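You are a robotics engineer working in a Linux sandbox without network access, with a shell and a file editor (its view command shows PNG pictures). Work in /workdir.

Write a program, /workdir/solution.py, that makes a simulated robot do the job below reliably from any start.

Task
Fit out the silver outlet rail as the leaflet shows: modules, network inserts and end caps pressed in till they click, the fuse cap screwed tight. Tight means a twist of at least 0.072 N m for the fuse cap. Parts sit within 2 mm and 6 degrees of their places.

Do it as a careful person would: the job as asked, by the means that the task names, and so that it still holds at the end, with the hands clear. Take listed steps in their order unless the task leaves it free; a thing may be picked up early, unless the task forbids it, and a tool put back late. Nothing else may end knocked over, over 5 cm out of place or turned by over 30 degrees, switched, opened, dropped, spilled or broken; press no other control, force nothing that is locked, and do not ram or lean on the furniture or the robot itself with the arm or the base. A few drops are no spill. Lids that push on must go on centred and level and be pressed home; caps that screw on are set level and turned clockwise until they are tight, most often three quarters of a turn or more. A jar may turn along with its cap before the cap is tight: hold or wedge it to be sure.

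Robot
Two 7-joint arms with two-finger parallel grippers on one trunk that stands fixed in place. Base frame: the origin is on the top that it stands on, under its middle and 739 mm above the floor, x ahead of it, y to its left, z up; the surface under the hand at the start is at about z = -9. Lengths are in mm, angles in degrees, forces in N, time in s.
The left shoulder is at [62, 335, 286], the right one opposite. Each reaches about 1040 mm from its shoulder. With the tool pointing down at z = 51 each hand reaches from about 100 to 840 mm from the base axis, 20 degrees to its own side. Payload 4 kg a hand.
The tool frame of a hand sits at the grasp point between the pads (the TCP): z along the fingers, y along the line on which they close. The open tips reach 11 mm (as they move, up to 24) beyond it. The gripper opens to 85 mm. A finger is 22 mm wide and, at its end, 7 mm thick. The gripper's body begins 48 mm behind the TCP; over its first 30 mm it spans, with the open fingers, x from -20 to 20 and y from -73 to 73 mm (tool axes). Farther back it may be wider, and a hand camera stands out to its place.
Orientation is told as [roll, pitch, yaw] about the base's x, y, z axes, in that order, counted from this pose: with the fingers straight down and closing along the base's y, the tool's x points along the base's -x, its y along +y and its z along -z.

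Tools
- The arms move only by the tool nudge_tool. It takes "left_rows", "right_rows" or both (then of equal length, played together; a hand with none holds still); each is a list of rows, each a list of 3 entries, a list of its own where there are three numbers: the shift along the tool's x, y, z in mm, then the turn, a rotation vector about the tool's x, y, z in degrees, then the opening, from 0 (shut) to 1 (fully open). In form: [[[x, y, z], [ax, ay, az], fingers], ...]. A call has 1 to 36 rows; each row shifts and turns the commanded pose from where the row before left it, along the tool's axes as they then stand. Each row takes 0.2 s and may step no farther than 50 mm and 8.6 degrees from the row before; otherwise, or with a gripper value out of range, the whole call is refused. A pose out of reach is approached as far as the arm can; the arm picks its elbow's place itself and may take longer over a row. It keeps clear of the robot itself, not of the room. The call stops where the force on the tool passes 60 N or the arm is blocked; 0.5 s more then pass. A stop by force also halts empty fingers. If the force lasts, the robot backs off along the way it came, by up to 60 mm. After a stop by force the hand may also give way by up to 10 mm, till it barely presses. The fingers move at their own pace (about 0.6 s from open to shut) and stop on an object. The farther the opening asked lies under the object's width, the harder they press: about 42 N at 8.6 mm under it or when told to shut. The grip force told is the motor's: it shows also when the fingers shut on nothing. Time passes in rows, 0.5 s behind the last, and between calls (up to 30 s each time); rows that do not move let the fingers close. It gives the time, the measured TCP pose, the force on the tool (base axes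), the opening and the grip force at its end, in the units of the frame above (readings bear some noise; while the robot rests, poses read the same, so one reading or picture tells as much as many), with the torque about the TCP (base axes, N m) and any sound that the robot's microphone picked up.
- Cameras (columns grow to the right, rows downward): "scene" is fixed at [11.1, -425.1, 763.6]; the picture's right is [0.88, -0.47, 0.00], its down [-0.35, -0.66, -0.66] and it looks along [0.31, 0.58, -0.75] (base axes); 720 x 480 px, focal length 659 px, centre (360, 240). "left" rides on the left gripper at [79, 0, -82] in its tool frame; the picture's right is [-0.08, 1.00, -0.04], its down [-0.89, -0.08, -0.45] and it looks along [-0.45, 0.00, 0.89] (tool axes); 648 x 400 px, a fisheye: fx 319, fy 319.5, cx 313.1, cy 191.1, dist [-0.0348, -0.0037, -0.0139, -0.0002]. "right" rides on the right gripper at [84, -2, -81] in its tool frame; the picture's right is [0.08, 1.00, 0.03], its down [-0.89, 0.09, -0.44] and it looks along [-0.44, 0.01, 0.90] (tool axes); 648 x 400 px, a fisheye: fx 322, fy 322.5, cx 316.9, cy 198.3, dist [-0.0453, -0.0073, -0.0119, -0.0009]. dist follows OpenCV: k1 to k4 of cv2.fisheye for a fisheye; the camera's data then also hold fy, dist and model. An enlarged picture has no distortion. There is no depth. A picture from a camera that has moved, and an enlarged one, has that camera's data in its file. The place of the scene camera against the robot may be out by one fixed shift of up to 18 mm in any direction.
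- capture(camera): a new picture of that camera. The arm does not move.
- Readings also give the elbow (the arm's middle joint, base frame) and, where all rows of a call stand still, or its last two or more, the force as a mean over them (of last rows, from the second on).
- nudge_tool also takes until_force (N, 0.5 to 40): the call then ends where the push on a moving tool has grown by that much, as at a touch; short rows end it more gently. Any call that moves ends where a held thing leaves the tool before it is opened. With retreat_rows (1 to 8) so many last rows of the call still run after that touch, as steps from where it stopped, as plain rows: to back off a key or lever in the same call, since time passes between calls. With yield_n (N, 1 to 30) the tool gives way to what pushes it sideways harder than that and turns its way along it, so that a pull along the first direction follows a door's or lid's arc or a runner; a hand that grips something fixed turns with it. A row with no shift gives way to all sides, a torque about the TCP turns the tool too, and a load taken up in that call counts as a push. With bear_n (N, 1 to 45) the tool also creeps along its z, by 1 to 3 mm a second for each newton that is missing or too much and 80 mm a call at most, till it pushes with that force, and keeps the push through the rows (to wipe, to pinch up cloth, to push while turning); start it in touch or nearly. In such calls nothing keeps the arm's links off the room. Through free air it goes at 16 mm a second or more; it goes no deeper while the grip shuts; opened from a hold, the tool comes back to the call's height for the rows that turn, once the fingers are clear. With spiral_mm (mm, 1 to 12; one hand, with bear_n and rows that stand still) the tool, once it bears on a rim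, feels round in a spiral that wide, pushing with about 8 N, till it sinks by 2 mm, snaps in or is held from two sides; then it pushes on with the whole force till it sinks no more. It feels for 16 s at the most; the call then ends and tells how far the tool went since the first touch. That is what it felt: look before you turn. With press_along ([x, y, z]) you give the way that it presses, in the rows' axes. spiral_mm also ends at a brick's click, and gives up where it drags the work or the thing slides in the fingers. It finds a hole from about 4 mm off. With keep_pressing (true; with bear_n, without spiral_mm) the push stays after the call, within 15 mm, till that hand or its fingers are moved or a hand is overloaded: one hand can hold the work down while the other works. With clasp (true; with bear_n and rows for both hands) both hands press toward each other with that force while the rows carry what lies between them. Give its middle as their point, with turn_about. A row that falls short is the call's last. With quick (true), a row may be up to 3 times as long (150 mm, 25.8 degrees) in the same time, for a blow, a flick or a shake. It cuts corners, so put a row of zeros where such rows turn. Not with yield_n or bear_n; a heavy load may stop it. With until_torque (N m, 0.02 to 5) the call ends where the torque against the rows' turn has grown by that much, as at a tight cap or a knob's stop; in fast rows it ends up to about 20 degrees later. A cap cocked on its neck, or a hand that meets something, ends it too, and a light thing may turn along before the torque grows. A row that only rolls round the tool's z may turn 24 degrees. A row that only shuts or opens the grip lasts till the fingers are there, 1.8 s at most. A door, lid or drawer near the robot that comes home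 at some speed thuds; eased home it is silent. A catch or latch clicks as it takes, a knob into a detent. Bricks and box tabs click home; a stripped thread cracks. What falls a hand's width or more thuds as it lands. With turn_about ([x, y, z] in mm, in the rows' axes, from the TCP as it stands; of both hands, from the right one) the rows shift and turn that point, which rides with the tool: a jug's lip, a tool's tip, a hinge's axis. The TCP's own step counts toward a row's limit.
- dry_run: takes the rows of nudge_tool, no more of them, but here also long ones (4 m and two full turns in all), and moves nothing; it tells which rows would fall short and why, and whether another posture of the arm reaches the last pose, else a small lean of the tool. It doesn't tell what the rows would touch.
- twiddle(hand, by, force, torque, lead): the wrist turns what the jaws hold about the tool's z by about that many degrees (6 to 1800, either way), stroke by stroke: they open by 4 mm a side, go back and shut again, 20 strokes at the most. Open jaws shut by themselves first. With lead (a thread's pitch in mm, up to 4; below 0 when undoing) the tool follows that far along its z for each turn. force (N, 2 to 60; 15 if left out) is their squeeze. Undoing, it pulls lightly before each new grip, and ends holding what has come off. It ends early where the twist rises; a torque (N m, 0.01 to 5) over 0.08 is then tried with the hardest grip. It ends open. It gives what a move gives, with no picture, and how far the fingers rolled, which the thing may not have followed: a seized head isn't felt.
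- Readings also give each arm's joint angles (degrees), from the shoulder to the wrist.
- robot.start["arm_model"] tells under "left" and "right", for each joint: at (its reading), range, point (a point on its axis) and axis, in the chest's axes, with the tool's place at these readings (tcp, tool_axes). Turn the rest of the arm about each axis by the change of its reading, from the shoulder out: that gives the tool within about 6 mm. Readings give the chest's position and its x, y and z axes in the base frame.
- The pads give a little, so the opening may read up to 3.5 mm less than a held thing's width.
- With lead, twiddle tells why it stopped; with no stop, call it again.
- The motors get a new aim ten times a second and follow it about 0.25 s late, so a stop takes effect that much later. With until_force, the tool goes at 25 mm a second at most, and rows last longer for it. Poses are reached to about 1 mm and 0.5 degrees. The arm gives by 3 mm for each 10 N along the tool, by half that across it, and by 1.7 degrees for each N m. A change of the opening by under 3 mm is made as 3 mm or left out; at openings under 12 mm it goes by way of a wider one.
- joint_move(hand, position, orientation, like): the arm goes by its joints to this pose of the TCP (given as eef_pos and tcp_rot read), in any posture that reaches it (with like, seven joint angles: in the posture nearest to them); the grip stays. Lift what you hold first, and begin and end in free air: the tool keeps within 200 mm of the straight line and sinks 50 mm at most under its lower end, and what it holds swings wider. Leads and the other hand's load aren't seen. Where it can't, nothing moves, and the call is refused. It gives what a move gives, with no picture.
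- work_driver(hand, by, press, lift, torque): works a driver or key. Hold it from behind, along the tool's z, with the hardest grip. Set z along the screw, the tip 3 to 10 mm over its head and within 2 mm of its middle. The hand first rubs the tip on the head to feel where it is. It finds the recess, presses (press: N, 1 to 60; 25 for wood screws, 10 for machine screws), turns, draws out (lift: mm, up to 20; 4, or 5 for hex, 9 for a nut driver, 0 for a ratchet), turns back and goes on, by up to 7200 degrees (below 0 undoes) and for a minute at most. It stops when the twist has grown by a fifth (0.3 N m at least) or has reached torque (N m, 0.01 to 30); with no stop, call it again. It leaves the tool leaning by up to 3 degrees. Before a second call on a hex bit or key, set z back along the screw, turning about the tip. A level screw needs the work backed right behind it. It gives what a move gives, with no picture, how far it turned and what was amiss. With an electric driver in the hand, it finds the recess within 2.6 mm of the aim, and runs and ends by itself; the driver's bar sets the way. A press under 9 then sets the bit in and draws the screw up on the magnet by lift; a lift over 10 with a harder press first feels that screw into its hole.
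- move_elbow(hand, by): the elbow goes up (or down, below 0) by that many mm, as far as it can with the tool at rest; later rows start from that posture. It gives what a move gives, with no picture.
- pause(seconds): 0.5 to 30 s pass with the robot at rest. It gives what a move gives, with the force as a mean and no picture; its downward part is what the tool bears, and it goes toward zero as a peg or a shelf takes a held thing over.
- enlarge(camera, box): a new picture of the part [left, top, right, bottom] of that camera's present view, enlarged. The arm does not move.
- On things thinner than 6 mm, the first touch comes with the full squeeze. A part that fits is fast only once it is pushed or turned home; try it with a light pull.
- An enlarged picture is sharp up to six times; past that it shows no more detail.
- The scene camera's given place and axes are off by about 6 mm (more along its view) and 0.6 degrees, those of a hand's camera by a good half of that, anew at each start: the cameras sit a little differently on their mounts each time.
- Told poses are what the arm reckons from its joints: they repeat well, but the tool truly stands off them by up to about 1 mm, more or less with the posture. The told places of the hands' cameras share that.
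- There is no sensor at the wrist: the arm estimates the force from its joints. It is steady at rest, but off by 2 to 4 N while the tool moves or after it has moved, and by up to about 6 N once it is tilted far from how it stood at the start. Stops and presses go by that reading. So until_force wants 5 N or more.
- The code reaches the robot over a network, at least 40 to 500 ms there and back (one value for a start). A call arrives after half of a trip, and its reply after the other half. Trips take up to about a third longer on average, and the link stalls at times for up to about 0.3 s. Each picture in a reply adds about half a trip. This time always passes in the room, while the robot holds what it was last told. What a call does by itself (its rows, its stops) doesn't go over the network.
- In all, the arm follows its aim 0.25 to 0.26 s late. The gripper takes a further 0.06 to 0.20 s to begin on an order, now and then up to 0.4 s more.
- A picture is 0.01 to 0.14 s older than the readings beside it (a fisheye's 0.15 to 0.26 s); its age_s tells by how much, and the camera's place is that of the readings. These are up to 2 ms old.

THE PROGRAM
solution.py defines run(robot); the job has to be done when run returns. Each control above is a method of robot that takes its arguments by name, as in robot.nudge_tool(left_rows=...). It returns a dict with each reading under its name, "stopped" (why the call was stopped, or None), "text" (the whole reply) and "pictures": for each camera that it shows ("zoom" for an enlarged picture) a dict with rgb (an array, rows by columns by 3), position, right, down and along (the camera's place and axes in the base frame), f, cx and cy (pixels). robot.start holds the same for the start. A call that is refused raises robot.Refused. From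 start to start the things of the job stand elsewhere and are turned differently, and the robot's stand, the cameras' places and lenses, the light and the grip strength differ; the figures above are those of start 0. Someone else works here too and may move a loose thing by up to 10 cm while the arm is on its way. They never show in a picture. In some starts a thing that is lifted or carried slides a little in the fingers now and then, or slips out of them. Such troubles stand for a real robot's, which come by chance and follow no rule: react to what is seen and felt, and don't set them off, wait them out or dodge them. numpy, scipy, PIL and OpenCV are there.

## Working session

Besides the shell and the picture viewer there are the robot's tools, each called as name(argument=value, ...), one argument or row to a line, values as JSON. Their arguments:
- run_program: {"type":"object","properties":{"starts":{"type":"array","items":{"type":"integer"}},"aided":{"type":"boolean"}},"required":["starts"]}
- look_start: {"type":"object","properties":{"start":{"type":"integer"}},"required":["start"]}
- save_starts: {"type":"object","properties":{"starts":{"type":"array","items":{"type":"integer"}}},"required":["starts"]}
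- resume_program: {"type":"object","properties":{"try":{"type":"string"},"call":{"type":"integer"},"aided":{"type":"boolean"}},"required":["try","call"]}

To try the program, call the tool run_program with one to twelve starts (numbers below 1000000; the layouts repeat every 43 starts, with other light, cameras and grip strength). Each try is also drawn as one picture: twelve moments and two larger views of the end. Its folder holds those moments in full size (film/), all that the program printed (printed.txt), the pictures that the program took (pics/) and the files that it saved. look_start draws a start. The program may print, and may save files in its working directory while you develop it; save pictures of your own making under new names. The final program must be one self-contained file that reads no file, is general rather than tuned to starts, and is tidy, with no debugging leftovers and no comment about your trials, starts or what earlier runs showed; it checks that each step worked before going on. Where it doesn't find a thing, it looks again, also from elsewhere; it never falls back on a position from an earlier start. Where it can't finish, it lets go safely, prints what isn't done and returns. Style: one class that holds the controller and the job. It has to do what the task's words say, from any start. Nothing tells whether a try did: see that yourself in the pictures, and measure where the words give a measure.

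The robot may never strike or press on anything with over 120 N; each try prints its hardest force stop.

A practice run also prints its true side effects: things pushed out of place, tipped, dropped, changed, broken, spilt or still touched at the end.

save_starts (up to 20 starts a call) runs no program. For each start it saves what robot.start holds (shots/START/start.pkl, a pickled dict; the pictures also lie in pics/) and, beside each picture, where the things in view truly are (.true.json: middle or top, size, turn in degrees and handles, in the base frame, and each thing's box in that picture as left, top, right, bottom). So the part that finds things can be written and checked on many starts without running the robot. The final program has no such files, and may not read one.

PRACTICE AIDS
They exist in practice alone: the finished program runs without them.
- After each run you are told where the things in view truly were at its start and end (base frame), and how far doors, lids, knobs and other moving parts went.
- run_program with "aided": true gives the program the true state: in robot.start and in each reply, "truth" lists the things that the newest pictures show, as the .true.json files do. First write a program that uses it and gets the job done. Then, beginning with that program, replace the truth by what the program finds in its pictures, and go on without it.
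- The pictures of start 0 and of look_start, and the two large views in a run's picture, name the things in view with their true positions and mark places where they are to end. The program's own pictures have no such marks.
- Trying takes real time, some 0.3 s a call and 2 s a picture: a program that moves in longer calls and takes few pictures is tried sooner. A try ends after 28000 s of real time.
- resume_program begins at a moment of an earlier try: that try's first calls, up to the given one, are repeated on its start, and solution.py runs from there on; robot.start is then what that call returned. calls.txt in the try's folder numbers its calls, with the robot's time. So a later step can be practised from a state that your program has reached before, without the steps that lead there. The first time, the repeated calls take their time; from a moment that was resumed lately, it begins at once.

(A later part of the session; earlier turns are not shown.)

```bash
cd /workdir && ls && wc -l src/* && cat build.py trace.py && cat src/a_geometry.py src/b_shapes.py
```

```text
build.py
dev.py
dims.py
dims2.py
exlib.py
fake.py
ld.py
leaf_rect.py
lib_show.py
mont.py
old_closeups.py
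pics
room.py
runs
shots
solution.py
src
start0
t_a.py
t_b.py
t_board.py
t_c.py
t_cal.py
t_col.py
t_d.py
t_det.py
t_leaf.py
t_park.py
t_phys.py
t_plan.py
t_survey.py
t_tour.py
t_tour2.py
t_true.py
t_up.py
t_up2.py
t_up3.py
trace.py
v
  147 src/a_geometry.py
  205 src/b_shapes.py
  226 src/c_vision.py
  152 src/c_vision2.py
  185 src/d_arm.py
   14 src/e_room.py
   76 src/f_holds.py
  196 src/m_controller.py
  228 src/n_looking.py
  107 src/o_planning.py
  175 src/p_handling.py
   34 src/q_job.py
 1745 total
"""build.py [dev file ...]: concatenates src/*.py and dev add-ons into solution.py"""
import glob,sys
parts=[open(f).read().strip('\n') for f in sorted(glob.glob('src/*.py'))]
text=''
for p in parts: text+=(('\n\n' if p.startswith('    ') else '\n\n\n') if text else '')+p
text+='\n'
for f in sys.argv[1:]: text+='\n\n'+open(f).read()
open('solution.py','w').write(text); compile(text,'solution.py','exec'); print(text.count('\n'),'lines')
import pickle,time,sys
np.set_printoptions(precision=2,suppress=True,linewidth=200)
LOG=open('log.txt','w',buffering=1)
def log(*a): print(*a,file=LOG)
_command=RailFitter.command
CALLS=[0]
def command(self,control,**a):
    h=a.get('hand') or ('left' if 'left_rows' in a else 'right' if 'right_rows' in a else getattr(self,'_h','left')); self._h=h
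    f=sys._getframe(1); names=[]
    while f and len(names)<6:
        if f.f_code.co_name not in('play','steer','stay','<lambda>'): names.append(f.f_code.co_name)
        f=f.f_back
    CALLS[0]+=1
    opts={k:(len(v) if k.endswith('rows') else v) for k,v in a.items() if k not in('hand','position','orientation','like','press_along')}
    try: r=_command(self,control,**a)
    except Setback as e:
        log('#%d REFUSED'%CALLS[0],control,h,e,np.round(a.get('like',0)),self.joints(h).round()); raise
    l=self.state
    extra=[x.split("; the commanded")[0].replace("the force on the tool changed by as much as was asked","touch")[:200] for x in l['text'].split('\n') if not x.startswith(('time','left_','right_','chest','left joints','right joints','stops so far','hardest'))]
    log('#%d %.0fs'%(CALLS[0],l['time']),'<'.join(names[:2]),control[:5],h[0],*['%s=%s'%(k.replace('left_','').replace('right_',''),v) for k,v in opts.items()],l[h+'_eef_pos'],l[h+'_tcp_rot'],'F',l[h+'_contact_force'],'op',l[h+'_opening'],
        *(['q',self.joints(h).round().astype(int),'dq %.0f'%abs(self.joints(h)-a['like']).max()] if 'like' in a else []),*(['T',l[h+'_torque']] if control=='twiddle' or 'until_torque' in a else []),extra or '')
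    return r
RailFitter.command=command
def true_board(T):
    bd=[t for t in T if 'board' in t['name']][0]; s=bd['size'][0]/540
    return frame([*bd['centre'][:2],bd['foot_top_z'][0]+6*s],turn(Z*bd['yaw'])),s
"""Fits out the outlet rail: eight modules, the fuse cap, two network inserts and two end caps."""
import contextlib
import itertools
from types import SimpleNamespace as Record

import cv2
import numpy as np
from scipy.optimize import linear_sum_assignment
from scipy.spatial import ConvexHull
from scipy.spatial.distance import cdist
from scipy.spatial.transform import Rotation

# ---------------------------------------------------------------------------------------------
# Poses are 4 x 4 matrices in the base frame. Lengths are in mm, angles in degrees.
# ---------------------------------------------------------------------------------------------

X, Y, Z = np.eye(3)
DOWN = np.diag([-1.0, 1.0, -1.0])
CORNERS = np.array(list(itertools.product((-1, 1), repeat=3)))


def unit(vector):
    return vector / (np.linalg.norm(vector, axis=-1, keepdims=True) + 1e-12)


def turn(vector):
    """The rotation matrix of a rotation vector."""
    return cv2.Rodrigues(np.radians(vector))[0]


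def turn_of(matrix):
    """The rotation vector of a rotation matrix."""
    return Rotation.from_matrix(matrix).as_rotvec(degrees=True)


def angle_between(a, b):
    return float(np.degrees(np.arccos(np.clip(unit(a) @ unit(b), -1, 1))))


def heading(vector):
    return float(np.degrees(np.arctan2(vector[1], vector[0])))


def align(a, b):
    """The smallest rotation that takes direction a to direction b."""
    return turn(unit(np.cross(a, b)) * angle_between(a, b))


def frame(place=(0, 0, 0), axes=np.eye(3)):
    pose = np.eye(4)
    pose[:3, :3], pose[:3, 3] = axes, place
    return pose


def inverse(pose):
    return frame(-pose[:3, 3] @ pose[:3, :3], pose[:3, :3].T)


def yawed(angle):
    return frame(axes=turn(Z * angle))


def shifted(pose, shift):
    return frame(pose[:3, 3] + shift, pose[:3, :3])


def apply(pose, points):
    return np.asarray(points) @ pose[:3, :3].T + pose[:3, 3]


def within(pose, points):
    return (np.asarray(points) - pose[:3, 3]) @ pose[:3, :3]


def apart(a, b):
    """The distance and the angle between two poses."""
    cosine = (np.trace(a[:3, :3].T @ b[:3, :3]) - 1) / 2
    return float(np.linalg.norm(a[:3, 3] - b[:3, 3])), float(np.degrees(np.arccos(np.clip(cosine, -1, 1))))


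def tool_axes(yaw, tilt=0.0):
    """Fingers down, then leant about the closing line; a positive tilt raises the camera."""
    return turn(Z * yaw) @ DOWN @ turn(Y * tilt)


def box(low, high, pose=np.eye(4)):
    """A box as the pose of its middle and its half sizes."""
    low, high = np.asarray(low, float), np.asarray(high, float)
    return pose @ frame((low + high) / 2), np.abs(high - low) / 2


def placed(boxes, pose):
    return [(pose @ middle, half) for middle, half in boxes]


def distance_to(boxes, points):
    """Each point's distance from the nearest box, below zero inside one."""
    poses, halves = (np.array(column, np.float32) for column in zip(*boxes))
    axes = poses[:, :3, :3].transpose(2, 0, 1)
    local = axes @ np.float32(points).reshape(-1, 3).T - (axes * poses[:, :3, 3]).sum(2, keepdims=True)
    out = np.abs(local) - halves.T[..., None]
    gaps = np.sqrt(np.square(np.maximum(out, 0)).sum(0)) + np.minimum(out.max(0), 0)
    return gaps.min(0).reshape(np.shape(points)[:-1])


def hidden(boxes, points, eye, grow=0.0):
    """Which points have a box between them and the eye."""
    covered = np.zeros(len(points), bool)
    for middle, half in boxes:
        start = within(middle, eye)
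        way = within(middle, points) - start + 1e-9
        one, other = (-half - grow - start) / way, (half + grow - start) / way
        enters, leaves = np.minimum(one, other).max(1), np.maximum(one, other).min(1)
        covered |= (enters < leaves) & (enters < 1) & (leaves > 0)
    return covered


def least_gaps(ones, others, shifts, enough=6.0):
    """For each shift of some boxes, their least gap from other boxes: below zero where they overlap."""
    a, b = np.array([one[0] for one in ones])[:, None], np.array([other[0] for other in others])[None]
    half_a, half_b = np.array([one[1] for one in ones])[:, None], np.array([other[1] for other in others])[None]
    axes_a, axes_b = np.broadcast_arrays(a[..., :3, :3].swapaxes(2, 3), b[..., :3, :3].swapaxes(2, 3))
    crossed = np.cross(axes_a[:, :, :, None], axes_b[:, :, None]).reshape(len(ones), len(others), 9, 3)
    tests = np.concatenate([axes_a, axes_b, unit(crossed + 1e-5)], 2).swapaxes(2, 3)
    spans = (half_a[:, :, None] @ np.abs(axes_a @ tests) + half_b[:, :, None] @ np.abs(axes_b @ tests))[:, :, 0]
    mean = shifts.mean(0)
    offsets = (((a - b)[:, :, None, :3, 3] + mean) @ tests)[:, :, 0]
    near = (np.abs(offsets) - spans).max(2) < enough + np.linalg.norm(shifts - mean, axis=1).max()
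    gaps = np.abs((shifts - mean) @ tests[near] + offsets[near][:, None]) - spans[near][:, None]
    return gaps.max(2).min(0, initial=enough)


def lowest(boxes):
    return min(middle[2, 3] - np.abs(middle[2, :3]) @ half for middle, half in boxes)


def highest(boxes):
    return max(middle[2, 3] + np.abs(middle[2, :3]) @ half for middle, half in boxes)


def poses_between(a, b, step, swing):
    """Evenly spaced poses that lead from one pose to another."""
    spin = turn_of(a[:3, :3].T @ b[:3, :3])
    count = int(max(apart(a, b)[0] / step, np.linalg.norm(spin) / swing)) + 1
    return [frame(a[:3, 3] + (b - a)[:3, 3] * share, a[:3, :3] @ turn(spin * share))
            for share in np.arange(1, count + 1) / count]

# ---------------------------------------------------------------------------------------------
# The kit's shapes, at size 1. A part stands on z = 0 as it does in the rail, x along the rail.
# ---------------------------------------------------------------------------------------------

HUES = {'red': (4, 11), 'rocker': (15, 13), 'orange': (25, 15), 'brass': (42, 14), 'yellow': (49, 14),
        'green': (130, 25), 'teal': (183, 18), 'blue': (222, 18)}
SHADES = {'white': (0.6, 1.5), 'silver': (0.3, 1.5), 'grey': (0.05, 0.35), 'black': (-2.0, -0.3)}
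COLOURS = [*HUES, *SHADES]
DARK = ('black', 'grey', 'fuse cap')
BOARD_TINT = np.float32([1.06, 1, 1])
PITCHES = {'black': 30, 'grey': 30, 'white': 45, 'red': 45, 'green': 30, 'yellow': 30, 'teal': 45}
BAYS = [(-135, 30), (-105, 30), (-67.5, 45), (-22.5, 45), (22.5, 45), (60, 30), (90, 30), (127.5, 45)]
TONGUES = (-161.8, 161.8)
RAIL_ON_BOARD = np.array([0.0, -75.0, 0.0])
PLAN_ON_LEAFLET, PLAN_SCALE = np.array([134.0, 44.5, 0.0]), 0.357
BOARD_THICKNESS, RAIL_HEIGHT, MODULE_HEIGHT, MODULE_BODY = 6.0, 34.0, 33.0, 22.3


def oblong(width, depth, x=0.0, y=0.0):
    return np.array([[1, 1], [-1, 1], [-1, -1], [1, -1]]) * [width / 2, depth / 2] + [x, y]


def disc(diameter, x=0.0, y=0.0):
    angles = np.linspace(0, 2 * np.pi, 24, endpoint=False)
    return np.stack([np.cos(angles), np.sin(angles)], 1) * diameter / 2 + [x, y]


def make_shape(solids, marks=(), spacing=2.5):
    """Sample points along a thing's edges and on its faces, and the boxes that it fills.

    A solid is (colour, lower outline, its height, upper outline, its height). A mark is an
    opening or a print on a face: (colour, outline, height, 1 if it looks up or else -1).
    A silver top is known to be brighter than what lies beside it.
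    """
    edges, faces, boxes, cores = [], [], [], []

    def ring(outline, height):
        return np.column_stack([outline, np.full(len(outline), height)])

    def steps(length):
        count = max(1, round(length / spacing))
        return (np.arange(count) + 0.5) / count

    def add_edge(a, b, one, other, smooth=False, bright=0):
        length, tangent = np.linalg.norm(b - a), unit(b - a)
        rest = [*tangent, *one, *other, *np.cross(Z, tangent) * bright, smooth, length / len(steps(length))]
        edges.extend([*(a + (b - a) * t), *rest] for t in steps(length))

    def inside(outline, point):
        return cv2.pointPolygonTest(np.float32(outline), (float(point[0]), float(point[1])), True)

    def add_face(colour, outline, height, normal, skipped):
        low, size = outline.min(0), np.ptp(outline, axis=0)
        for u, v in itertools.product(steps(size[0]), steps(size[1])):
            point = low + size * [u, v]
            if inside(outline, point) > 0.8 and all(
                    inside(mark[1], point) < -0.8 for mark in skipped if abs(mark[2] - height) < 1):
                faces.append([*point, height, *normal, COLOURS.index(colour)])

    for colour, lower, foot, upper, top in solids:
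        low, high = ring(lower, foot), ring(upper, top)
        sides = unit(np.cross(np.roll(low, -1, 0) - low, high - low))
        for i, side in enumerate(sides):
            j = (i + 1) % len(sides)
            add_edge(low[i], low[j], side, -Z)
            add_edge(high[i], high[j], side, Z, bright=colour == 'silver')
            if top - foot > 3.5:
                add_edge(low[i], high[i], side, sides[i - 1], len(sides) > 4)
                for u, v in itertools.product(steps(np.linalg.norm(low[j] - low[i])), steps(top - foot)):
                    point = low[i] + (low[j] - low[i]) * u + (high[i] - low[i]) * v
                    faces.append([*point, *side, COLOURS.index(colour)])
        add_face(colour, lower, foot, -Z, marks)
        add_face(colour, upper, top, Z, marks)
        corners = np.vstack([low, high])
        boxes.append(box(corners.min(0), corners.max(0)))
        narrow = np.minimum(np.ptp(low, axis=0), np.ptp(high, axis=0))[:2] / 2
        for share in ([1, 1],) if len(sides) == 4 else ([0.92, 0.38], [0.7, 0.7], [0.38, 0.92]):
            cores.append((boxes[-1][0], np.append(narrow * share, boxes[-1][1][2])))
    for index, (colour, outline, height, facing) in enumerate(marks):
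        corners = ring(outline, height)
        for a, b in zip(corners, np.roll(corners, -1, 0)):
            add_edge(a, b, Z * facing, Z * facing, bright=-(colour == 'silver'))
        if colour:
            add_face(colour, outline, height, Z * facing, marks[index + 1:])

    edges, faces = np.array(edges, float), np.array(faces, float)
    faces = faces[distance_to(cores, faces[:, :3] + faces[:, 3:6] * 0.6) > 0]
    low, high = edges[:, :3].min(0), edges[:, :3].max(0)
    return Record(points=edges[:, :3], tangents=edges[:, 3:6], normals=edges[:, 6:12].reshape(-1, 2, 3),
                  bright=edges[:, 12:15], smooth=edges[:, 15] > 0, lengths=edges[:, 16], spots=faces[:, :3],
                  facing=faces[:, 3:6], colours=faces[:, 6].astype(int), boxes=boxes, cores=cores,
                  patch=spacing ** 2, round=len(solids[0][1]) > 4, middle=(low + high) / 2,
                  radius=float(np.linalg.norm(high - low)) / 2,
                  corners=np.vstack([ring(*pair) for solid in solids for pair in (solid[1:3], solid[3:5])]))


def prism(colour, outline, foot, top):
    return colour, outline, foot, outline, top


def tapered(colour, width, depth, chamfer, top):
    """A block with chamfered lower edges."""
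    return [(colour, oblong(width - 2 * chamfer, depth - 2 * chamfer), 0, oblong(width, depth), chamfer),
            prism(colour, oblong(width, depth), chamfer, top)]


def part_shape(kind):
    """An end cap, an insert, the fuse cap, or the module of that colour."""
    if kind == 'end cap':
        return make_shape([prism('blue', oblong(17.8, 51.7), 0, 41)], [(None, oblong(9.6, 38.4), 0, -1)])
    if kind == 'insert':
        port = [('black', oblong(12, 13), 21.5, 1), (None, oblong(7.5, 2.6), 21.5, 1)]
        return make_shape(tapered('orange', 15, 17, 1.2, 21.5), port, 1.8)
    if kind == 'fuse cap':
        return make_shape([prism('brass', disc(9.1), 0, 11.7), prism('black', disc(23), 11.7, 26.7)], (), 2)
    solids = tapered(kind, PITCHES[kind] - 4.8, 43.3, 1.85, MODULE_BODY)
    solids.append(prism(kind, oblong(PITCHES[kind] - 0.8, 51.7), MODULE_BODY, MODULE_HEIGHT))
    if kind == 'black':
        solids.append(prism('rocker', oblong(14, 26), MODULE_HEIGHT, 36))
    marks = {'black': [], 'grey': [(None, disc(10.4))], 'white': [(None, disc(37.8))], 'red': [('red', disc(37.8))],
             'green': [(None, oblong(13.7, 6.2, 0, y)) for y in (-10.35, 10.35)], 'yellow': [(None, oblong(7.9, 17.6))],
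             'teal': [(None, oblong(15.8, 17.7, 0, y)) for y in (-11.5, 11.5)]}[kind]
    return make_shape(solids, [(colour, outline, MODULE_HEIGHT, 1) for colour, outline in marks])


def rail_shape(y=0.0, beside=(), spacing=3.5):
    """The rail with its bays and the two tongues that take the end caps."""
    solids = [prism('silver', oblong(303.8, 51.4, 0, y), 0, RAIL_HEIGHT), *beside]
    for x in TONGUES:
        solids += [prism('silver', oblong(8, 36, x, y), 3, 23.1),
                   ('silver', oblong(8, 36, x, y), 23.1, oblong(5.6, 33.6, x, y), 24.3)]
    bays = [('silver', oblong(pitch - 3.8, 44.6, x, y), RAIL_HEIGHT, 1) for x, pitch in BAYS]
    return make_shape(solids, bays, spacing)


def board_shape():
    """The board, whose top is at z = 0, with the rail on it."""
    return rail_shape(RAIL_ON_BOARD[1], [prism('grey', oblong(540, 260), -BOARD_THICKNESS, 0)], 9)


def board_boxes():
    """The board itself, the fuse cap's stand and the rail's two holders."""
    spans = [([-270, -130, -BOARD_THICKNESS], [270, 130, 0]), ([107, 82, 0], [143, 118, 12])]
    return [box(*span) for span in spans + [([110 * side, -112, 0], [182 * side, -38, 12]) for side in (-1, 1)]]


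def leaflet_shape():
    """The sheet's lowest row of panels, from the middle of its lower edge, with the rail as seen from above."""
    prints = [oblong(134.3, 88, x, 51) for x in (-134.3, 134.3)] + [oblong(122, 18.4, *PLAN_ON_LEAFLET[:2])]
    return make_shape([prism('white', oblong(420, 95, 0, 47.5), -3, 0)], [(None, outline, 0, 1) for outline in prints], 8)


def enlarged(boxes, factor):
    return [(frame(middle[:3, 3] * factor), half * factor) for middle, half in boxes]


def scaled(shape, factor):
    larger = Record(**vars(shape))
    for name in ('points', 'lengths', 'spots', 'middle', 'radius', 'corners'):
        setattr(larger, name, getattr(shape, name) * factor)
    larger.boxes, larger.cores = enlarged(shape.boxes, factor), enlarged(shape.cores, factor)
    return larger


def joined(shape, additions):
    """A shape with others added to it, each at its place."""
    whole = Record(**vars(shape))
    for other, place in additions:
        for name in ('points', 'tangents', 'normals', 'bright', 'smooth', 'lengths', 'spots', 'facing', 'colours'):
            added = getattr(other, name) + place if name in ('points', 'spots') else getattr(other, name)
            setattr(whole, name, np.concatenate([getattr(whole, name), added]))
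        whole.boxes = whole.boxes + placed(other.boxes, frame(place))
        whole.cores = whole.cores + placed(other.cores, frame(place))
    return whole


def seats_for(order, scale):
    """The leaflet's steps: the kind of part, its place on the rail, and the heights above that place
    at which it enters and at which it stands by itself."""
    top = RAIL_HEIGHT + MODULE_HEIGHT - MODULE_BODY
    along = {kind: x for kind, (x, _) in zip(order, BAYS)}
    steps = [(kind, [x, 0, RAIL_HEIGHT - MODULE_BODY], MODULE_BODY, 9) for kind, (x, _) in zip(order, BAYS)]
    steps.append(('fuse cap', [along['grey'], 0, top - 11.7], 11.7, 5))
    steps += [('insert', [along['teal'], y, top - 13.5], 13.5, 7.5) for y in (-11.5, 11.5)]
    steps += [('end cap', [x, 0, 0], 24.3, 11) for x in TONGUES]
    return [Record(kind=kind, place=np.multiply(place, scale), entry=entry * scale, stand=stand * scale, done=False)
            for kind, place, entry, stand in steps]


def resting_poses(shape):
    """A part as it rests over the origin: upright, on either side, and upside down."""
    planes = ConvexHull(shape.corners - shape.middle).equations
    poses = []
    for down in (-Z, X, Y, Z):
        plane = planes[np.argmax(planes[:, :3] @ down / -planes[:, 3])]
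        axes = DOWN if down[2] > 0 else align(plane[:3], -Z)
        poses.append(frame(-plane[3] * Z - axes @ shape.middle, axes))
    return poses


def differing(shape, a, b):
    """The distance and the angle between two poses of a part, which is alike when turned half round."""
    angle = angle_between(a[:3, 2], b[:3, 2]) if shape.round else min(
        apart(a @ yawed(yaw), b)[1] for yaw in (0, 180))
    return float(np.linalg.norm(apply(a, shape.middle) - apply(b, shape.middle))), angle
```

```bash
cd /workdir && cat src/m_controller.py src/n_looking.py
```

```text
class Setback(Exception):
    """A step did not work out."""


class RailFitter:
    def __init__(self, robot):
        self.robot, self.state = robot, robot.start
        self.random = np.random.default_rng(0)
        self.asked = dict.fromkeys(MIRROR, WIDEST)
        self.load = {hand: [] for hand in MIRROR}
        self.room, self.attainable, self.ceiling = [], {}, 100.0
        self.parked = set()
        self.mounts = {camera: np.eye(4) for camera in ('scene', 'left', 'right')}
        self.brackets = {hand: inverse(self.tool(hand)) @ make_view(robot.start['pictures'][hand]).told
                         for hand in MIRROR}
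        self.greys = {}
        self.board = self.rail = self.bare_rail = self.scale = None
        self.seats, self.parts = [], []
        self.failures, self.doubted, self.shunned = [], [], []

    # ----- The controller -----

    def tool(self, hand):
        axes = Rotation.from_euler('xyz', self.state[f'{hand}_tcp_rot'], degrees=True).as_matrix() @ DOWN
        return frame(self.state[f'{hand}_eef_pos'], axes)

    def joints(self, hand):
        return np.array(self.state[f'{hand}_joint angles'], float)

    def opening(self, hand):
        return self.state[f'{hand}_opening']

    def force(self, hand):
        return np.array(self.state[f'{hand}_contact_force'], float)

    def arm(self, hand):
        return arm_boxes(hand, self.joints(hand), self.opening(hand))

    def carried(self, hand):
        return gripper_boxes(self.opening(hand)) + self.load[hand]

    def hands(self):
        """The hands, the one that is at work first."""
        return sorted(MIRROR, key=lambda hand: hand in self.parked)

    def command(self, control, **arguments):
        try:
            self.state = {**self.state, **getattr(self.robot, control)(**arguments)}
        except self.robot.Refused as refusal:
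            raise Setback(f'{control} was refused: {refusal}') from refusal
        for hand in MIRROR:
            if self.load[hand] and ('left the tool' in self.state['text'] or self.opening(hand) < self.asked[hand] + 2):
                self.load[hand] = []
                raise Setback('it slipped out of the fingers')
        return self.state['stopped']

    def play(self, hand, rows, **options):
        """Sends rows of a shift and a turn each. Tells why the robot stopped early, if it did."""
        rows = [[list(map(float, shift)), list(map(float, spin)), float(self.asked[hand] / WIDEST)]
                for shift, spin in rows]
        for first in range(0, len(rows), 36):
            if self.command('nudge_tool', **{f'{hand}_rows': rows[first:first + 36]}, **options):
                break
        return self.state['stopped']

    def steer(self, hand, poses, step=35.0, **options):
        """Moves the tool in straight lines through poses."""
        here, rows = self.tool(hand), []
        for pose in poses:
            for ahead in poses_between(here, pose, step, 8.0):
                change, here = inverse(here) @ ahead, ahead
                rows.append((change[:3, 3], turn_of(change[:3, :3])))
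        return self.play(hand, rows, **options)

    def stay(self, hand, rows=1, **options):
        return self.play(hand, [(np.zeros(3), np.zeros(3))] * rows, **options)

    def set_fingers(self, hand, opening):
        self.asked[hand] = float(np.clip(opening, 0, WIDEST))
        self.stay(hand)

    def move(self, hand, poses, step=35.0):
        """A move that is meant to go through."""
        stopped = self.steer(hand, poses, step)
        if not stopped and max(apart(self.tool(hand), poses[-1])) > 2:
            stopped = self.steer(hand, poses[-1:], step)
        if stopped or max(apart(self.tool(hand), poses[-1])) > 4:
            raise Setback(f'the {hand} hand did not arrive: {stopped}')

    def feel(self, hand, pose, step=5.0):
        """Moves to a pose unless something is touched on the way. Tells how far short it ends."""
        self.steer(hand, [pose], step, until_force=9)
        return apart(self.tool(hand), pose)[0]

    def settle(self, hand, pose):
        """Makes up the last fraction of a mm."""
        for _ in range(3):
            if max(apart(self.tool(hand), pose)) > 0.3:
                self.steer(hand, [pose, pose])

    def bear(self, hand, force, **options):
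        """Pushes straight down."""
        self.stay(hand, 7, bear_n=force, press_along=(-self.tool(hand)[2, :3]).tolist(), **options)

    def relax(self, hand):
        """Takes back the push that the arm's give has stored."""
        if np.linalg.norm(self.force(hand)) > 8:
            self.play(hand, [(self.force(hand) @ self.tool(hand)[:3, :3] * GIVE / 2, np.zeros(3))] * 2)

    def heard_click(self):
        return any(line.startswith('heard') and ('snap' in line or 'click' in line)
                   for line in self.state['text'].splitlines())

    def raised(self, pose, carried):
        """The pose lifted as far as needed to pass over everything on the board."""
        return shifted(pose, Z * max(0.0, self.ceiling - lowest(placed(carried, pose))))

    def withdraw(self, hand):
        here = self.tool(hand)
        rise = (self.raised(here, self.carried(hand)) - here)[2, 3]
        if rise > 1:
            self.move(hand, [shifted(here, way_up(here) * rise)], 15)

    def gauge(self, hand, obstacles, carried):
        """A function that tells the leeway of postures. An arm that stands too close may draw away."""
        start = self.joints(hand)
        owed = np.minimum(leeway(hand, start[None], obstacles, carried), 0) - 3

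        def spare(joints):
            least = np.minimum(owed + 0.5 * np.abs(joints - start)[:, :6].max(1, keepdims=True), 0)
            return (leeway(hand, joints, obstacles, carried) - least).min(1)

        return spare

    def postures(self, hand, poses, carried):
        """The postures in which an arm can go through poses, the handiest first."""
        joints = postures_for(hand, poses[0])
        joints, spare = track(hand, joints[self.attainable[hand](joints)], poses, self.gauge(hand, self.room, carried))
        effort = np.abs(joints - self.joints(hand)) @ JOINT_COST
        return joints[np.argsort(effort + 600 * (joints[:, [1, 5]] < 0).sum(1) - 3 * spare.clip(0, 30))]

    def travel(self, hand, poses):
        """Goes through free air to above the first pose, in a posture that also suits the later ones."""
        self.parked.discard(hand)
        carried, obstacles = self.carried(hand), self.room + self.arm(OTHER[hand])
        for _ in range(4):
            here = self.tool(hand)
            above = self.raised(here, carried)
            route = [above] + [self.raised(pose, carried) for pose in poses_between(above, poses[0], 34, 7.9)]
            spare = self.gauge(hand, obstacles, carried)
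            if len(track(hand, self.joints(hand)[None], [here] + route + poses, spare)[0]):
                self.move(hand, route)
                return
            self.withdraw(hand)
            spare = self.gauge(hand, obstacles + [box([-900, -1200, -50], [1200, 1200, self.ceiling - 3])], carried)
            self.swing(hand, self.postures(hand, route[-1:] + poses, carried), spare)
        raise Setback(f'the {hand} arm does not get there')

    def swing(self, hand, goals, spare):
        """Moves by the joints toward one of some postures, for as long as the arm keeps to the plan."""
        upright = (goals[:, [1, 5]] > 0).all(1)
        ways = (find_way(self.joints(hand), group, lambda joints: spare(joints) >= 0, self.random, rounds)
                for group, rounds in ((goals[upright], 60), (goals, 300)) if len(group))
        way = next(filter(None, ways), None)
        if not way:
            raise Setback(f'the {hand} arm finds no way')
        for a, b in itertools.pairwise(way):
            stages = np.linspace(a, b, int(np.abs(b - a)[:6].max() / 45) + 2)[1:]
            for joints, pose in zip(stages, arm_chain(hand, stages)[2]):
                angles = Rotation.from_matrix(pose[:3, :3] @ DOWN).as_euler('xyz', degrees=True)
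                if self.command('joint_move', hand=hand, position=pose[:3, 3].tolist(),
                                orientation=angles.tolist(), like=joints.tolist()):
                    raise Setback(f'the {hand} arm was stopped: {self.state["stopped"]}')
                if np.abs(self.joints(hand) - joints)[:4].max() > 12 and joints[1] ** 2 > 15 ** 2:
                    return

    def go_to_any(self, hand, poses, alone=False):
        """Goes to the first of some poses that the arm can get to; if alone, with the other arm parked."""
        reachable = (pose for pose in poses if len(self.postures(hand, [pose], self.carried(hand))))
        for pose in itertools.islice(reachable, 4):
            if alone:
                self.park(OTHER[hand])
            with contextlib.suppress(Setback):
                return self.travel(hand, [pose])
        raise Setback(f'the {hand} arm cannot get there')

    def park(self, hand):
        """Takes an arm off to its side of the bench."""
        if hand not in self.parked:
            side, here = -MIRROR[hand][1], self.tool(hand)
            places = apply(self.board, [[side * x, y, z] for x in (510, 440, 370) for z in (230, 130)
                                        for y in (0, 100, 200, -150, 290)])
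            turns = sorted((tool_axes(yaw) for yaw in range(0, 360, 30)), key=lambda axes: apart(frame(axes=axes), here)[1])
            self.go_to_any(hand, [frame(place, axes) for place in places for axes in turns])
            self.parked.add(hand)
    # ----- What is where -----

    def pose_of(self, part):
        return self.rail @ frame(part.seat.place) if part.seat else part.pose

    def things(self, but=None):
        """The boxes of the board, the rail and every part whose place is known."""
        boxes = placed(enlarged(board_boxes(), self.scale), self.board) + placed(self.bare_rail.boxes, self.rail)
        for part in self.parts:
            if part is not but and (part.seat or part.known):
                boxes += placed(part.shape.boxes, self.pose_of(part))
        return boxes

    def ground(self, points):
        """The height of the board or the bench under some points, with the step between them eased."""
        inner = placed(enlarged([box([-255, -115, -500], [255, 115, 500])], self.scale), self.board)
        return self.board[2, 3] - BOARD_THICKNESS * self.scale * np.clip(distance_to(inner, points) / 30, 0, 1)

    def furnish(self, leaflet, half_width):
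        """Sets out what the arms have to keep clear of."""
        self.room = fixtures(shifted(self.board, -BOARD_THICKNESS * self.scale * Z))
        self.room.append(box([-half_width, -10, -120], [half_width, 305, 3], leaflet))
        self.attainable = {hand: elbow_range(hand, self.joints(hand), self.room) for hand in MIRROR}

    # ----- Looking -----

    def view_of(self, picture, camera):
        blind = [piece for hand in MIRROR for piece in self.arm(hand)[:7 if hand == camera else None]]
        view = make_view(picture, camera, blind)
        view.pose = view.told @ self.mounts[camera]
        return view

    def photo(self, hand, target, radius):
        """An enlarged picture of what lies within a radius of a point."""
        whole = make_view(self.robot.start['pictures'][hand])
        whole.pose = self.tool(hand) @ self.brackets[hand] @ self.mounts[hand]
        rim = np.column_stack([disc(2 * radius), np.zeros(24)]) @ align(Z, whole.pose[:3, 3] - target).T
        pixels, size = project(whole, target + rim), np.array(whole.rgb.shape[1::-1])
        side = int(np.clip(np.ptp(pixels, axis=0).mean(), 70, 310))
        corner = np.clip(pixels.mean(0) - side / 2, 0, size - side).astype(int)
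        reply = self.robot.enlarge(camera=hand, box=[*corner.tolist(), *(corner + side).tolist()])
        view = self.view_of(reply['pictures']['zoom'], hand)
        points = apply(self.board, np.mgrid[-255:256:15, -30:121:15, 0:1].reshape(3, -1).T * self.scale)
        points = points[in_sight(view, points)]
        if len(points) > 150:
            samples = sample(smoothed(view, 2), project(view, points)[None])
            self.greys[hand] = (np.exp(np.median(samples, (0, 1))) - 40) * BOARD_TINT
        view.grey = self.greys.get(hand, view.grey)
        return view

    def viewpoint(self, hand, target, distance, yaw, tilt):
        """The tool pose that has a point in the free part of the camera's view."""
        axes = tool_axes(yaw, tilt)
        pose = frame(target - axes @ (self.brackets[hand][:3, 3] + distance * unit(Z - X / 3.5)), axes)
        return self.raised(pose, self.carried(hand))

    def look_from(self, hand, target, distance, yaw, tilt, radius, latitude=180):
        """A picture of a point, taken as nearly as the arm allows with that yaw and tilt."""
        changes = itertools.product(range(-latitude, latitude + 1, 20), (0, -15, 15, -30, 30), (1, 0.85, 1.2))
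        changes = sorted((change for change in changes if abs(change[1]) < latitude / 2),
                         key=lambda change: abs(change[0]) + 3 * abs(change[1]) + 200 * abs(change[2] - 1))
        self.go_to_any(hand, (self.viewpoint(hand, target, distance * farther, yaw + around, tilt + lean)
                              for around, lean, farther in changes), alone=True)
        return self.photo(hand, target, radius)

    def look_at(self, target, distance, angles, radius, latitude=180):
        """A picture of a point by either hand, from one of some yaws and tilts: a list of one, or of none."""
        for hand, (yaw, tilt) in itertools.product(self.hands(), angles):
            with contextlib.suppress(Setback):
                return [self.look_from(hand, target, distance, yaw, tilt, radius, latitude)]
        return []

    def tour(self, hand):
        """Pictures of the board and the rail from several sides."""
        side, facing, views = -MIRROR[hand][1], heading(self.board[:3, 1]), []
        stations = [([side * 175, 20, 0], 340, 60, -5), ([side * 110, -75, 30], 170, 75, 40),
                    ([side * 10, 60, 0], 340, 120, 0), ([side * 20, -75, 30], 190, 175, -20),
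                    ([side * 175, 70, 0], 340, 190, 0), ([side * 90, -75, 30], 170, 265, 0)]
        for aim, distance, yaw, tilt in stations:
            with contextlib.suppress(Setback):
                views.append(self.look_from(hand, apply(self.board, aim), distance, facing + side * yaw, tilt,
                                            distance / 2))
        return views

    def first_sight(self):
        """Finds the board roughly, before anything moves. Gives the views that it took."""
        pictures = self.robot.start['pictures']
        for _ in range(3):
            views = [self.view_of(picture, camera) for camera, picture in pictures.items()]
            guesses = [guess for view in views for guess in board_guesses(view)]
            score, self.board, self.scale, _ = find_board(views, guesses)
            if score > 0.42:
                return views
            for hand in MIRROR:
                self.move(hand, [shifted(self.tool(hand), [-20, 50, 0] * MIRROR[hand])])
            pictures = {camera: self.robot.capture(camera=camera)['pictures'][camera] for camera in pictures}
        raise Setback('the board is not to be seen')

    def survey(self):
        """Measures the board, the rail and the cameras' mounts, reads the leaflet and finds the parts."""
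        first = self.first_sight()
        self.furnish(self.board @ frame([0, 145, 0], turn(X * 60)), 320)
        self.ceiling = self.board[2, 3] + 70
        views = self.tour('right') + self.tour('left')
        guesses = [(self.board @ frame(X * shift), self.scale) for shift in range(-45, 46, 15)]
        _, self.board, scale, mounts = find_board(first + views, guesses)
        for view in views:
            view.pose = view.told @ mounts[view.camera]
        ways_round = [self.board @ frame(RAIL_ON_BOARD * scale) @ yawed(yaw) for yaw in (0, 180)]
        rail = max(ways_round, key=lambda pose: edge_match(scaled(rail_shape(), scale), pose, views, 2)[0])
        self.rail, self.scale, finer = calibrate(rail_shape(), rail, scale, views, [4, 3, 2, 1.5, 1, 1, 0.7, 0.7], 6)
        self.mounts, self.bare_rail = {**mounts, **finer}, scaled(rail_shape(), self.scale)
        if judge(self.bare_rail, self.rail, views).edges < 0.4:
            raise Setback('the rail is not to be seen')
        self.board[2, 3] = self.rail[2, 3]
        self.ceiling = self.rail[2, 3] + 60 * self.scale + 8
        self.seats = seats_for(self.read_leaflet(views), self.scale)
        for seat in self.seats:
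            shape = scaled(part_shape(seat.kind), self.scale)
            self.parts.append(Record(kind=seat.kind, shape=shape, holds=holds_of(seat.kind, shape), pose=self.board,
                                     known=False, certain=False, views=[], seat=None))
        self.spot(views, apply(self.board, [[x, y, 0] for x in (-350, 320) for y in (-130, 190)]), 60)

    def read_leaflet(self, views):
        """Finds the leaflet and tells the order of modules that it shows."""
        facing = heading(self.board[:3, 1])
        _, leaflet = find_leaflet(self.overviews(views), self.board, self.things()[2:])
        for aside, radius in ((0, 110), (40, 170), (-40, 170), (180, 170)):
            fresh = self.look_at(apply(leaflet, PLAN_ON_LEAFLET), 300, [(facing + aside, -15)], radius)
            views += fresh
            score, leaflet = find_leaflet(self.overviews(views), self.board, self.things()[2:])
            clarity, order = read_order(fresh[0], leaflet) if fresh else (0, None)
            if score > 0.4 and clarity > 0.55:
                self.furnish(leaflet, 222)
                return order
        raise Setback('the leaflet cannot be read')

    def overviews(self, views):
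        return [view for view in views if view.pose[2, 3] > self.board[2, 3] + 235] or views

    def spot(self, views, corners, margin):
        """Finds, around some points, those parts whose places are not known. Dark ones come last."""
        for dark in (False, True):
            sought = [part for part in self.parts if not (part.seat or part.known) and (part.kind in DARK) == dark]
            if not sought or not views:
                continue
            area = make_area(self.overviews(views), corners, margin, 2, self.things()[2:])
            area.grid[..., 2] = self.ground(area.grid)
            for part in sought:
                found = sightings(part.shape, views, area, self.things() + self.room[-1:])
                if found:
                    gaps = [differing(part.shape, other.pose, found[0].pose) for other in found]
                    rivals = [other.weight for other, (way, angle) in zip(found, gaps) if way < 20 and angle > 30]
                    part.pose, part.known, part.views = found[0].pose, True, views
                    part.certain = found[0].weight - max(rivals, default=0) > 60

    def look_for(self, part):
        """Looks for a part around where it was last, then all over the bench."""
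        part.known = False
        aims = [[x, y, 0] for y in (60, -170) for x in (0, -220, 200, -400)]
        last = apply(part.pose, part.shape.middle) * [1, 1, 0] + self.board[2, 3] * Z
        for aim in [last] + sorted(apply(self.board, aims), key=lambda aim: np.linalg.norm(aim - last)):
            views = []
            for around, tilt in ((0, 25), (40, -8)):
                yaw = heading(-self.tool(self.hands()[0])[:3, 0]) + around
                views += self.look_at(aim, 300, [(yaw, tilt)], 160)
            self.drop_stale(views)
            self.spot(views, [aim], 210)
            if part.known:
                return
        raise Setback('it is nowhere to be seen')

    def drop_stale(self, views):
        """Forgets the places of loose parts that fresh views do not show there."""
        for part in self.parts:
            if part.known and not part.seat:
                others, points = self.things(part), apply(part.pose, part.shape.spots)
                showing = [view for view in views if in_sight(view, points, others).mean() > 0.7]
                part.known = not showing or self.resight(part, showing).credible

    def resight(self, part, views):
        """A loose part as fresh views show it, if it is about where it was."""
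        others = self.things(part)
        pose, _ = fit_pose(part.shape, part.pose, views, [5, 3, 2, 1.5, 1], [2, 2, 0.4, 1.5, 1.5, 4], screens=others)
        return judge(part.shape, pose, views, others)

    def examine(self, part):
        """Looks at a part from both of its ends, to tell which way it lies."""
        middle, views = apply(part.pose, part.shape.middle), []
        yaw = heading(part.pose[:3, 2 if abs(part.pose[2, 2]) < 0.7 else 0])
        for toward in (yaw, yaw + 180):
            angles = sorted([(toward, -27), (toward + 180, 52)],
                            key=lambda pair: apart(frame(axes=tool_axes(*pair)), self.tool(self.hands()[0]))[1])
            views += self.look_at(middle, 210, angles, 55, 40)
        part.known = False
        self.spot(part.views + views, [middle], 55)
        part.certain = True

    def refit_rail(self, views, screens=()):
        """Follows the rail, which lies loose, by what is fitted in it and what shows of it."""
        shape = joined(self.bare_rail, [(part.shape, part.seat.place) for part in self.parts
                                        if part.seat and part.seat.done])
        holders = placed(enlarged(board_boxes()[2:], self.scale), self.board)
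        loose = [piece for part in self.parts if part.known and not part.seat
                 for piece in placed(part.shape.boxes, part.pose)]
        screens, fits = [*screens, *holders, *loose], []
        for reaches, spread in (([2, 1.5, 1, 0.7], 1), ([9, 7, 5, 3, 2, 1.5, 1, 0.7], 5)):
            pose, _ = fit_pose(shape, self.rail, views, reaches, [spread, spread, 0.01, 0.01, 0.01, spread / 3],
                               screens=screens)
            fits.append(judge(shape, pose, views, screens, 0.7))
        best = max(fits, key=lambda fit: fit.edges)
        if best.edges > 0.3:
            self.board, self.rail = best.pose @ inverse(self.rail) @ self.board, best.pose
        return best.edges > 0.3

    def grip_seen(self, hand, part, grip, view):
        """The tool's pose in the frame of the part that it holds, which may have slid or turned in the fingers."""
        tool, fits = self.tool(hand), []
        pads = apply(tool, Z * (tip_reach(self.opening(hand)) - 5))
        for swing, slide in [(0, 0)] + list(itertools.product((0, -10, 10, -22, 22, -35, 35), (0, 5))):
            guess = moved(tool @ inverse(grip), np.append(-Z * slide, tool[:3, 1] * swing), pads)
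            pose, _ = fit_pose(part.shape, guess, [view], [4, 3, 2, 1.5, 1, 0.7, 0.7], [2, 0.7, 2, 0.7, 5, 0.7],
                               tool[:3, :3])
            fits.append(judge(part.shape, pose, [view], tolerance=0.7))
            if fits[0].edges > 0.6:
                break
        best = max(fits, key=lambda fit: fit.edges + 0.04 * (fit is fits[0]))
        return inverse(best.pose) @ tool if best.edges > 0.3 else grip
```

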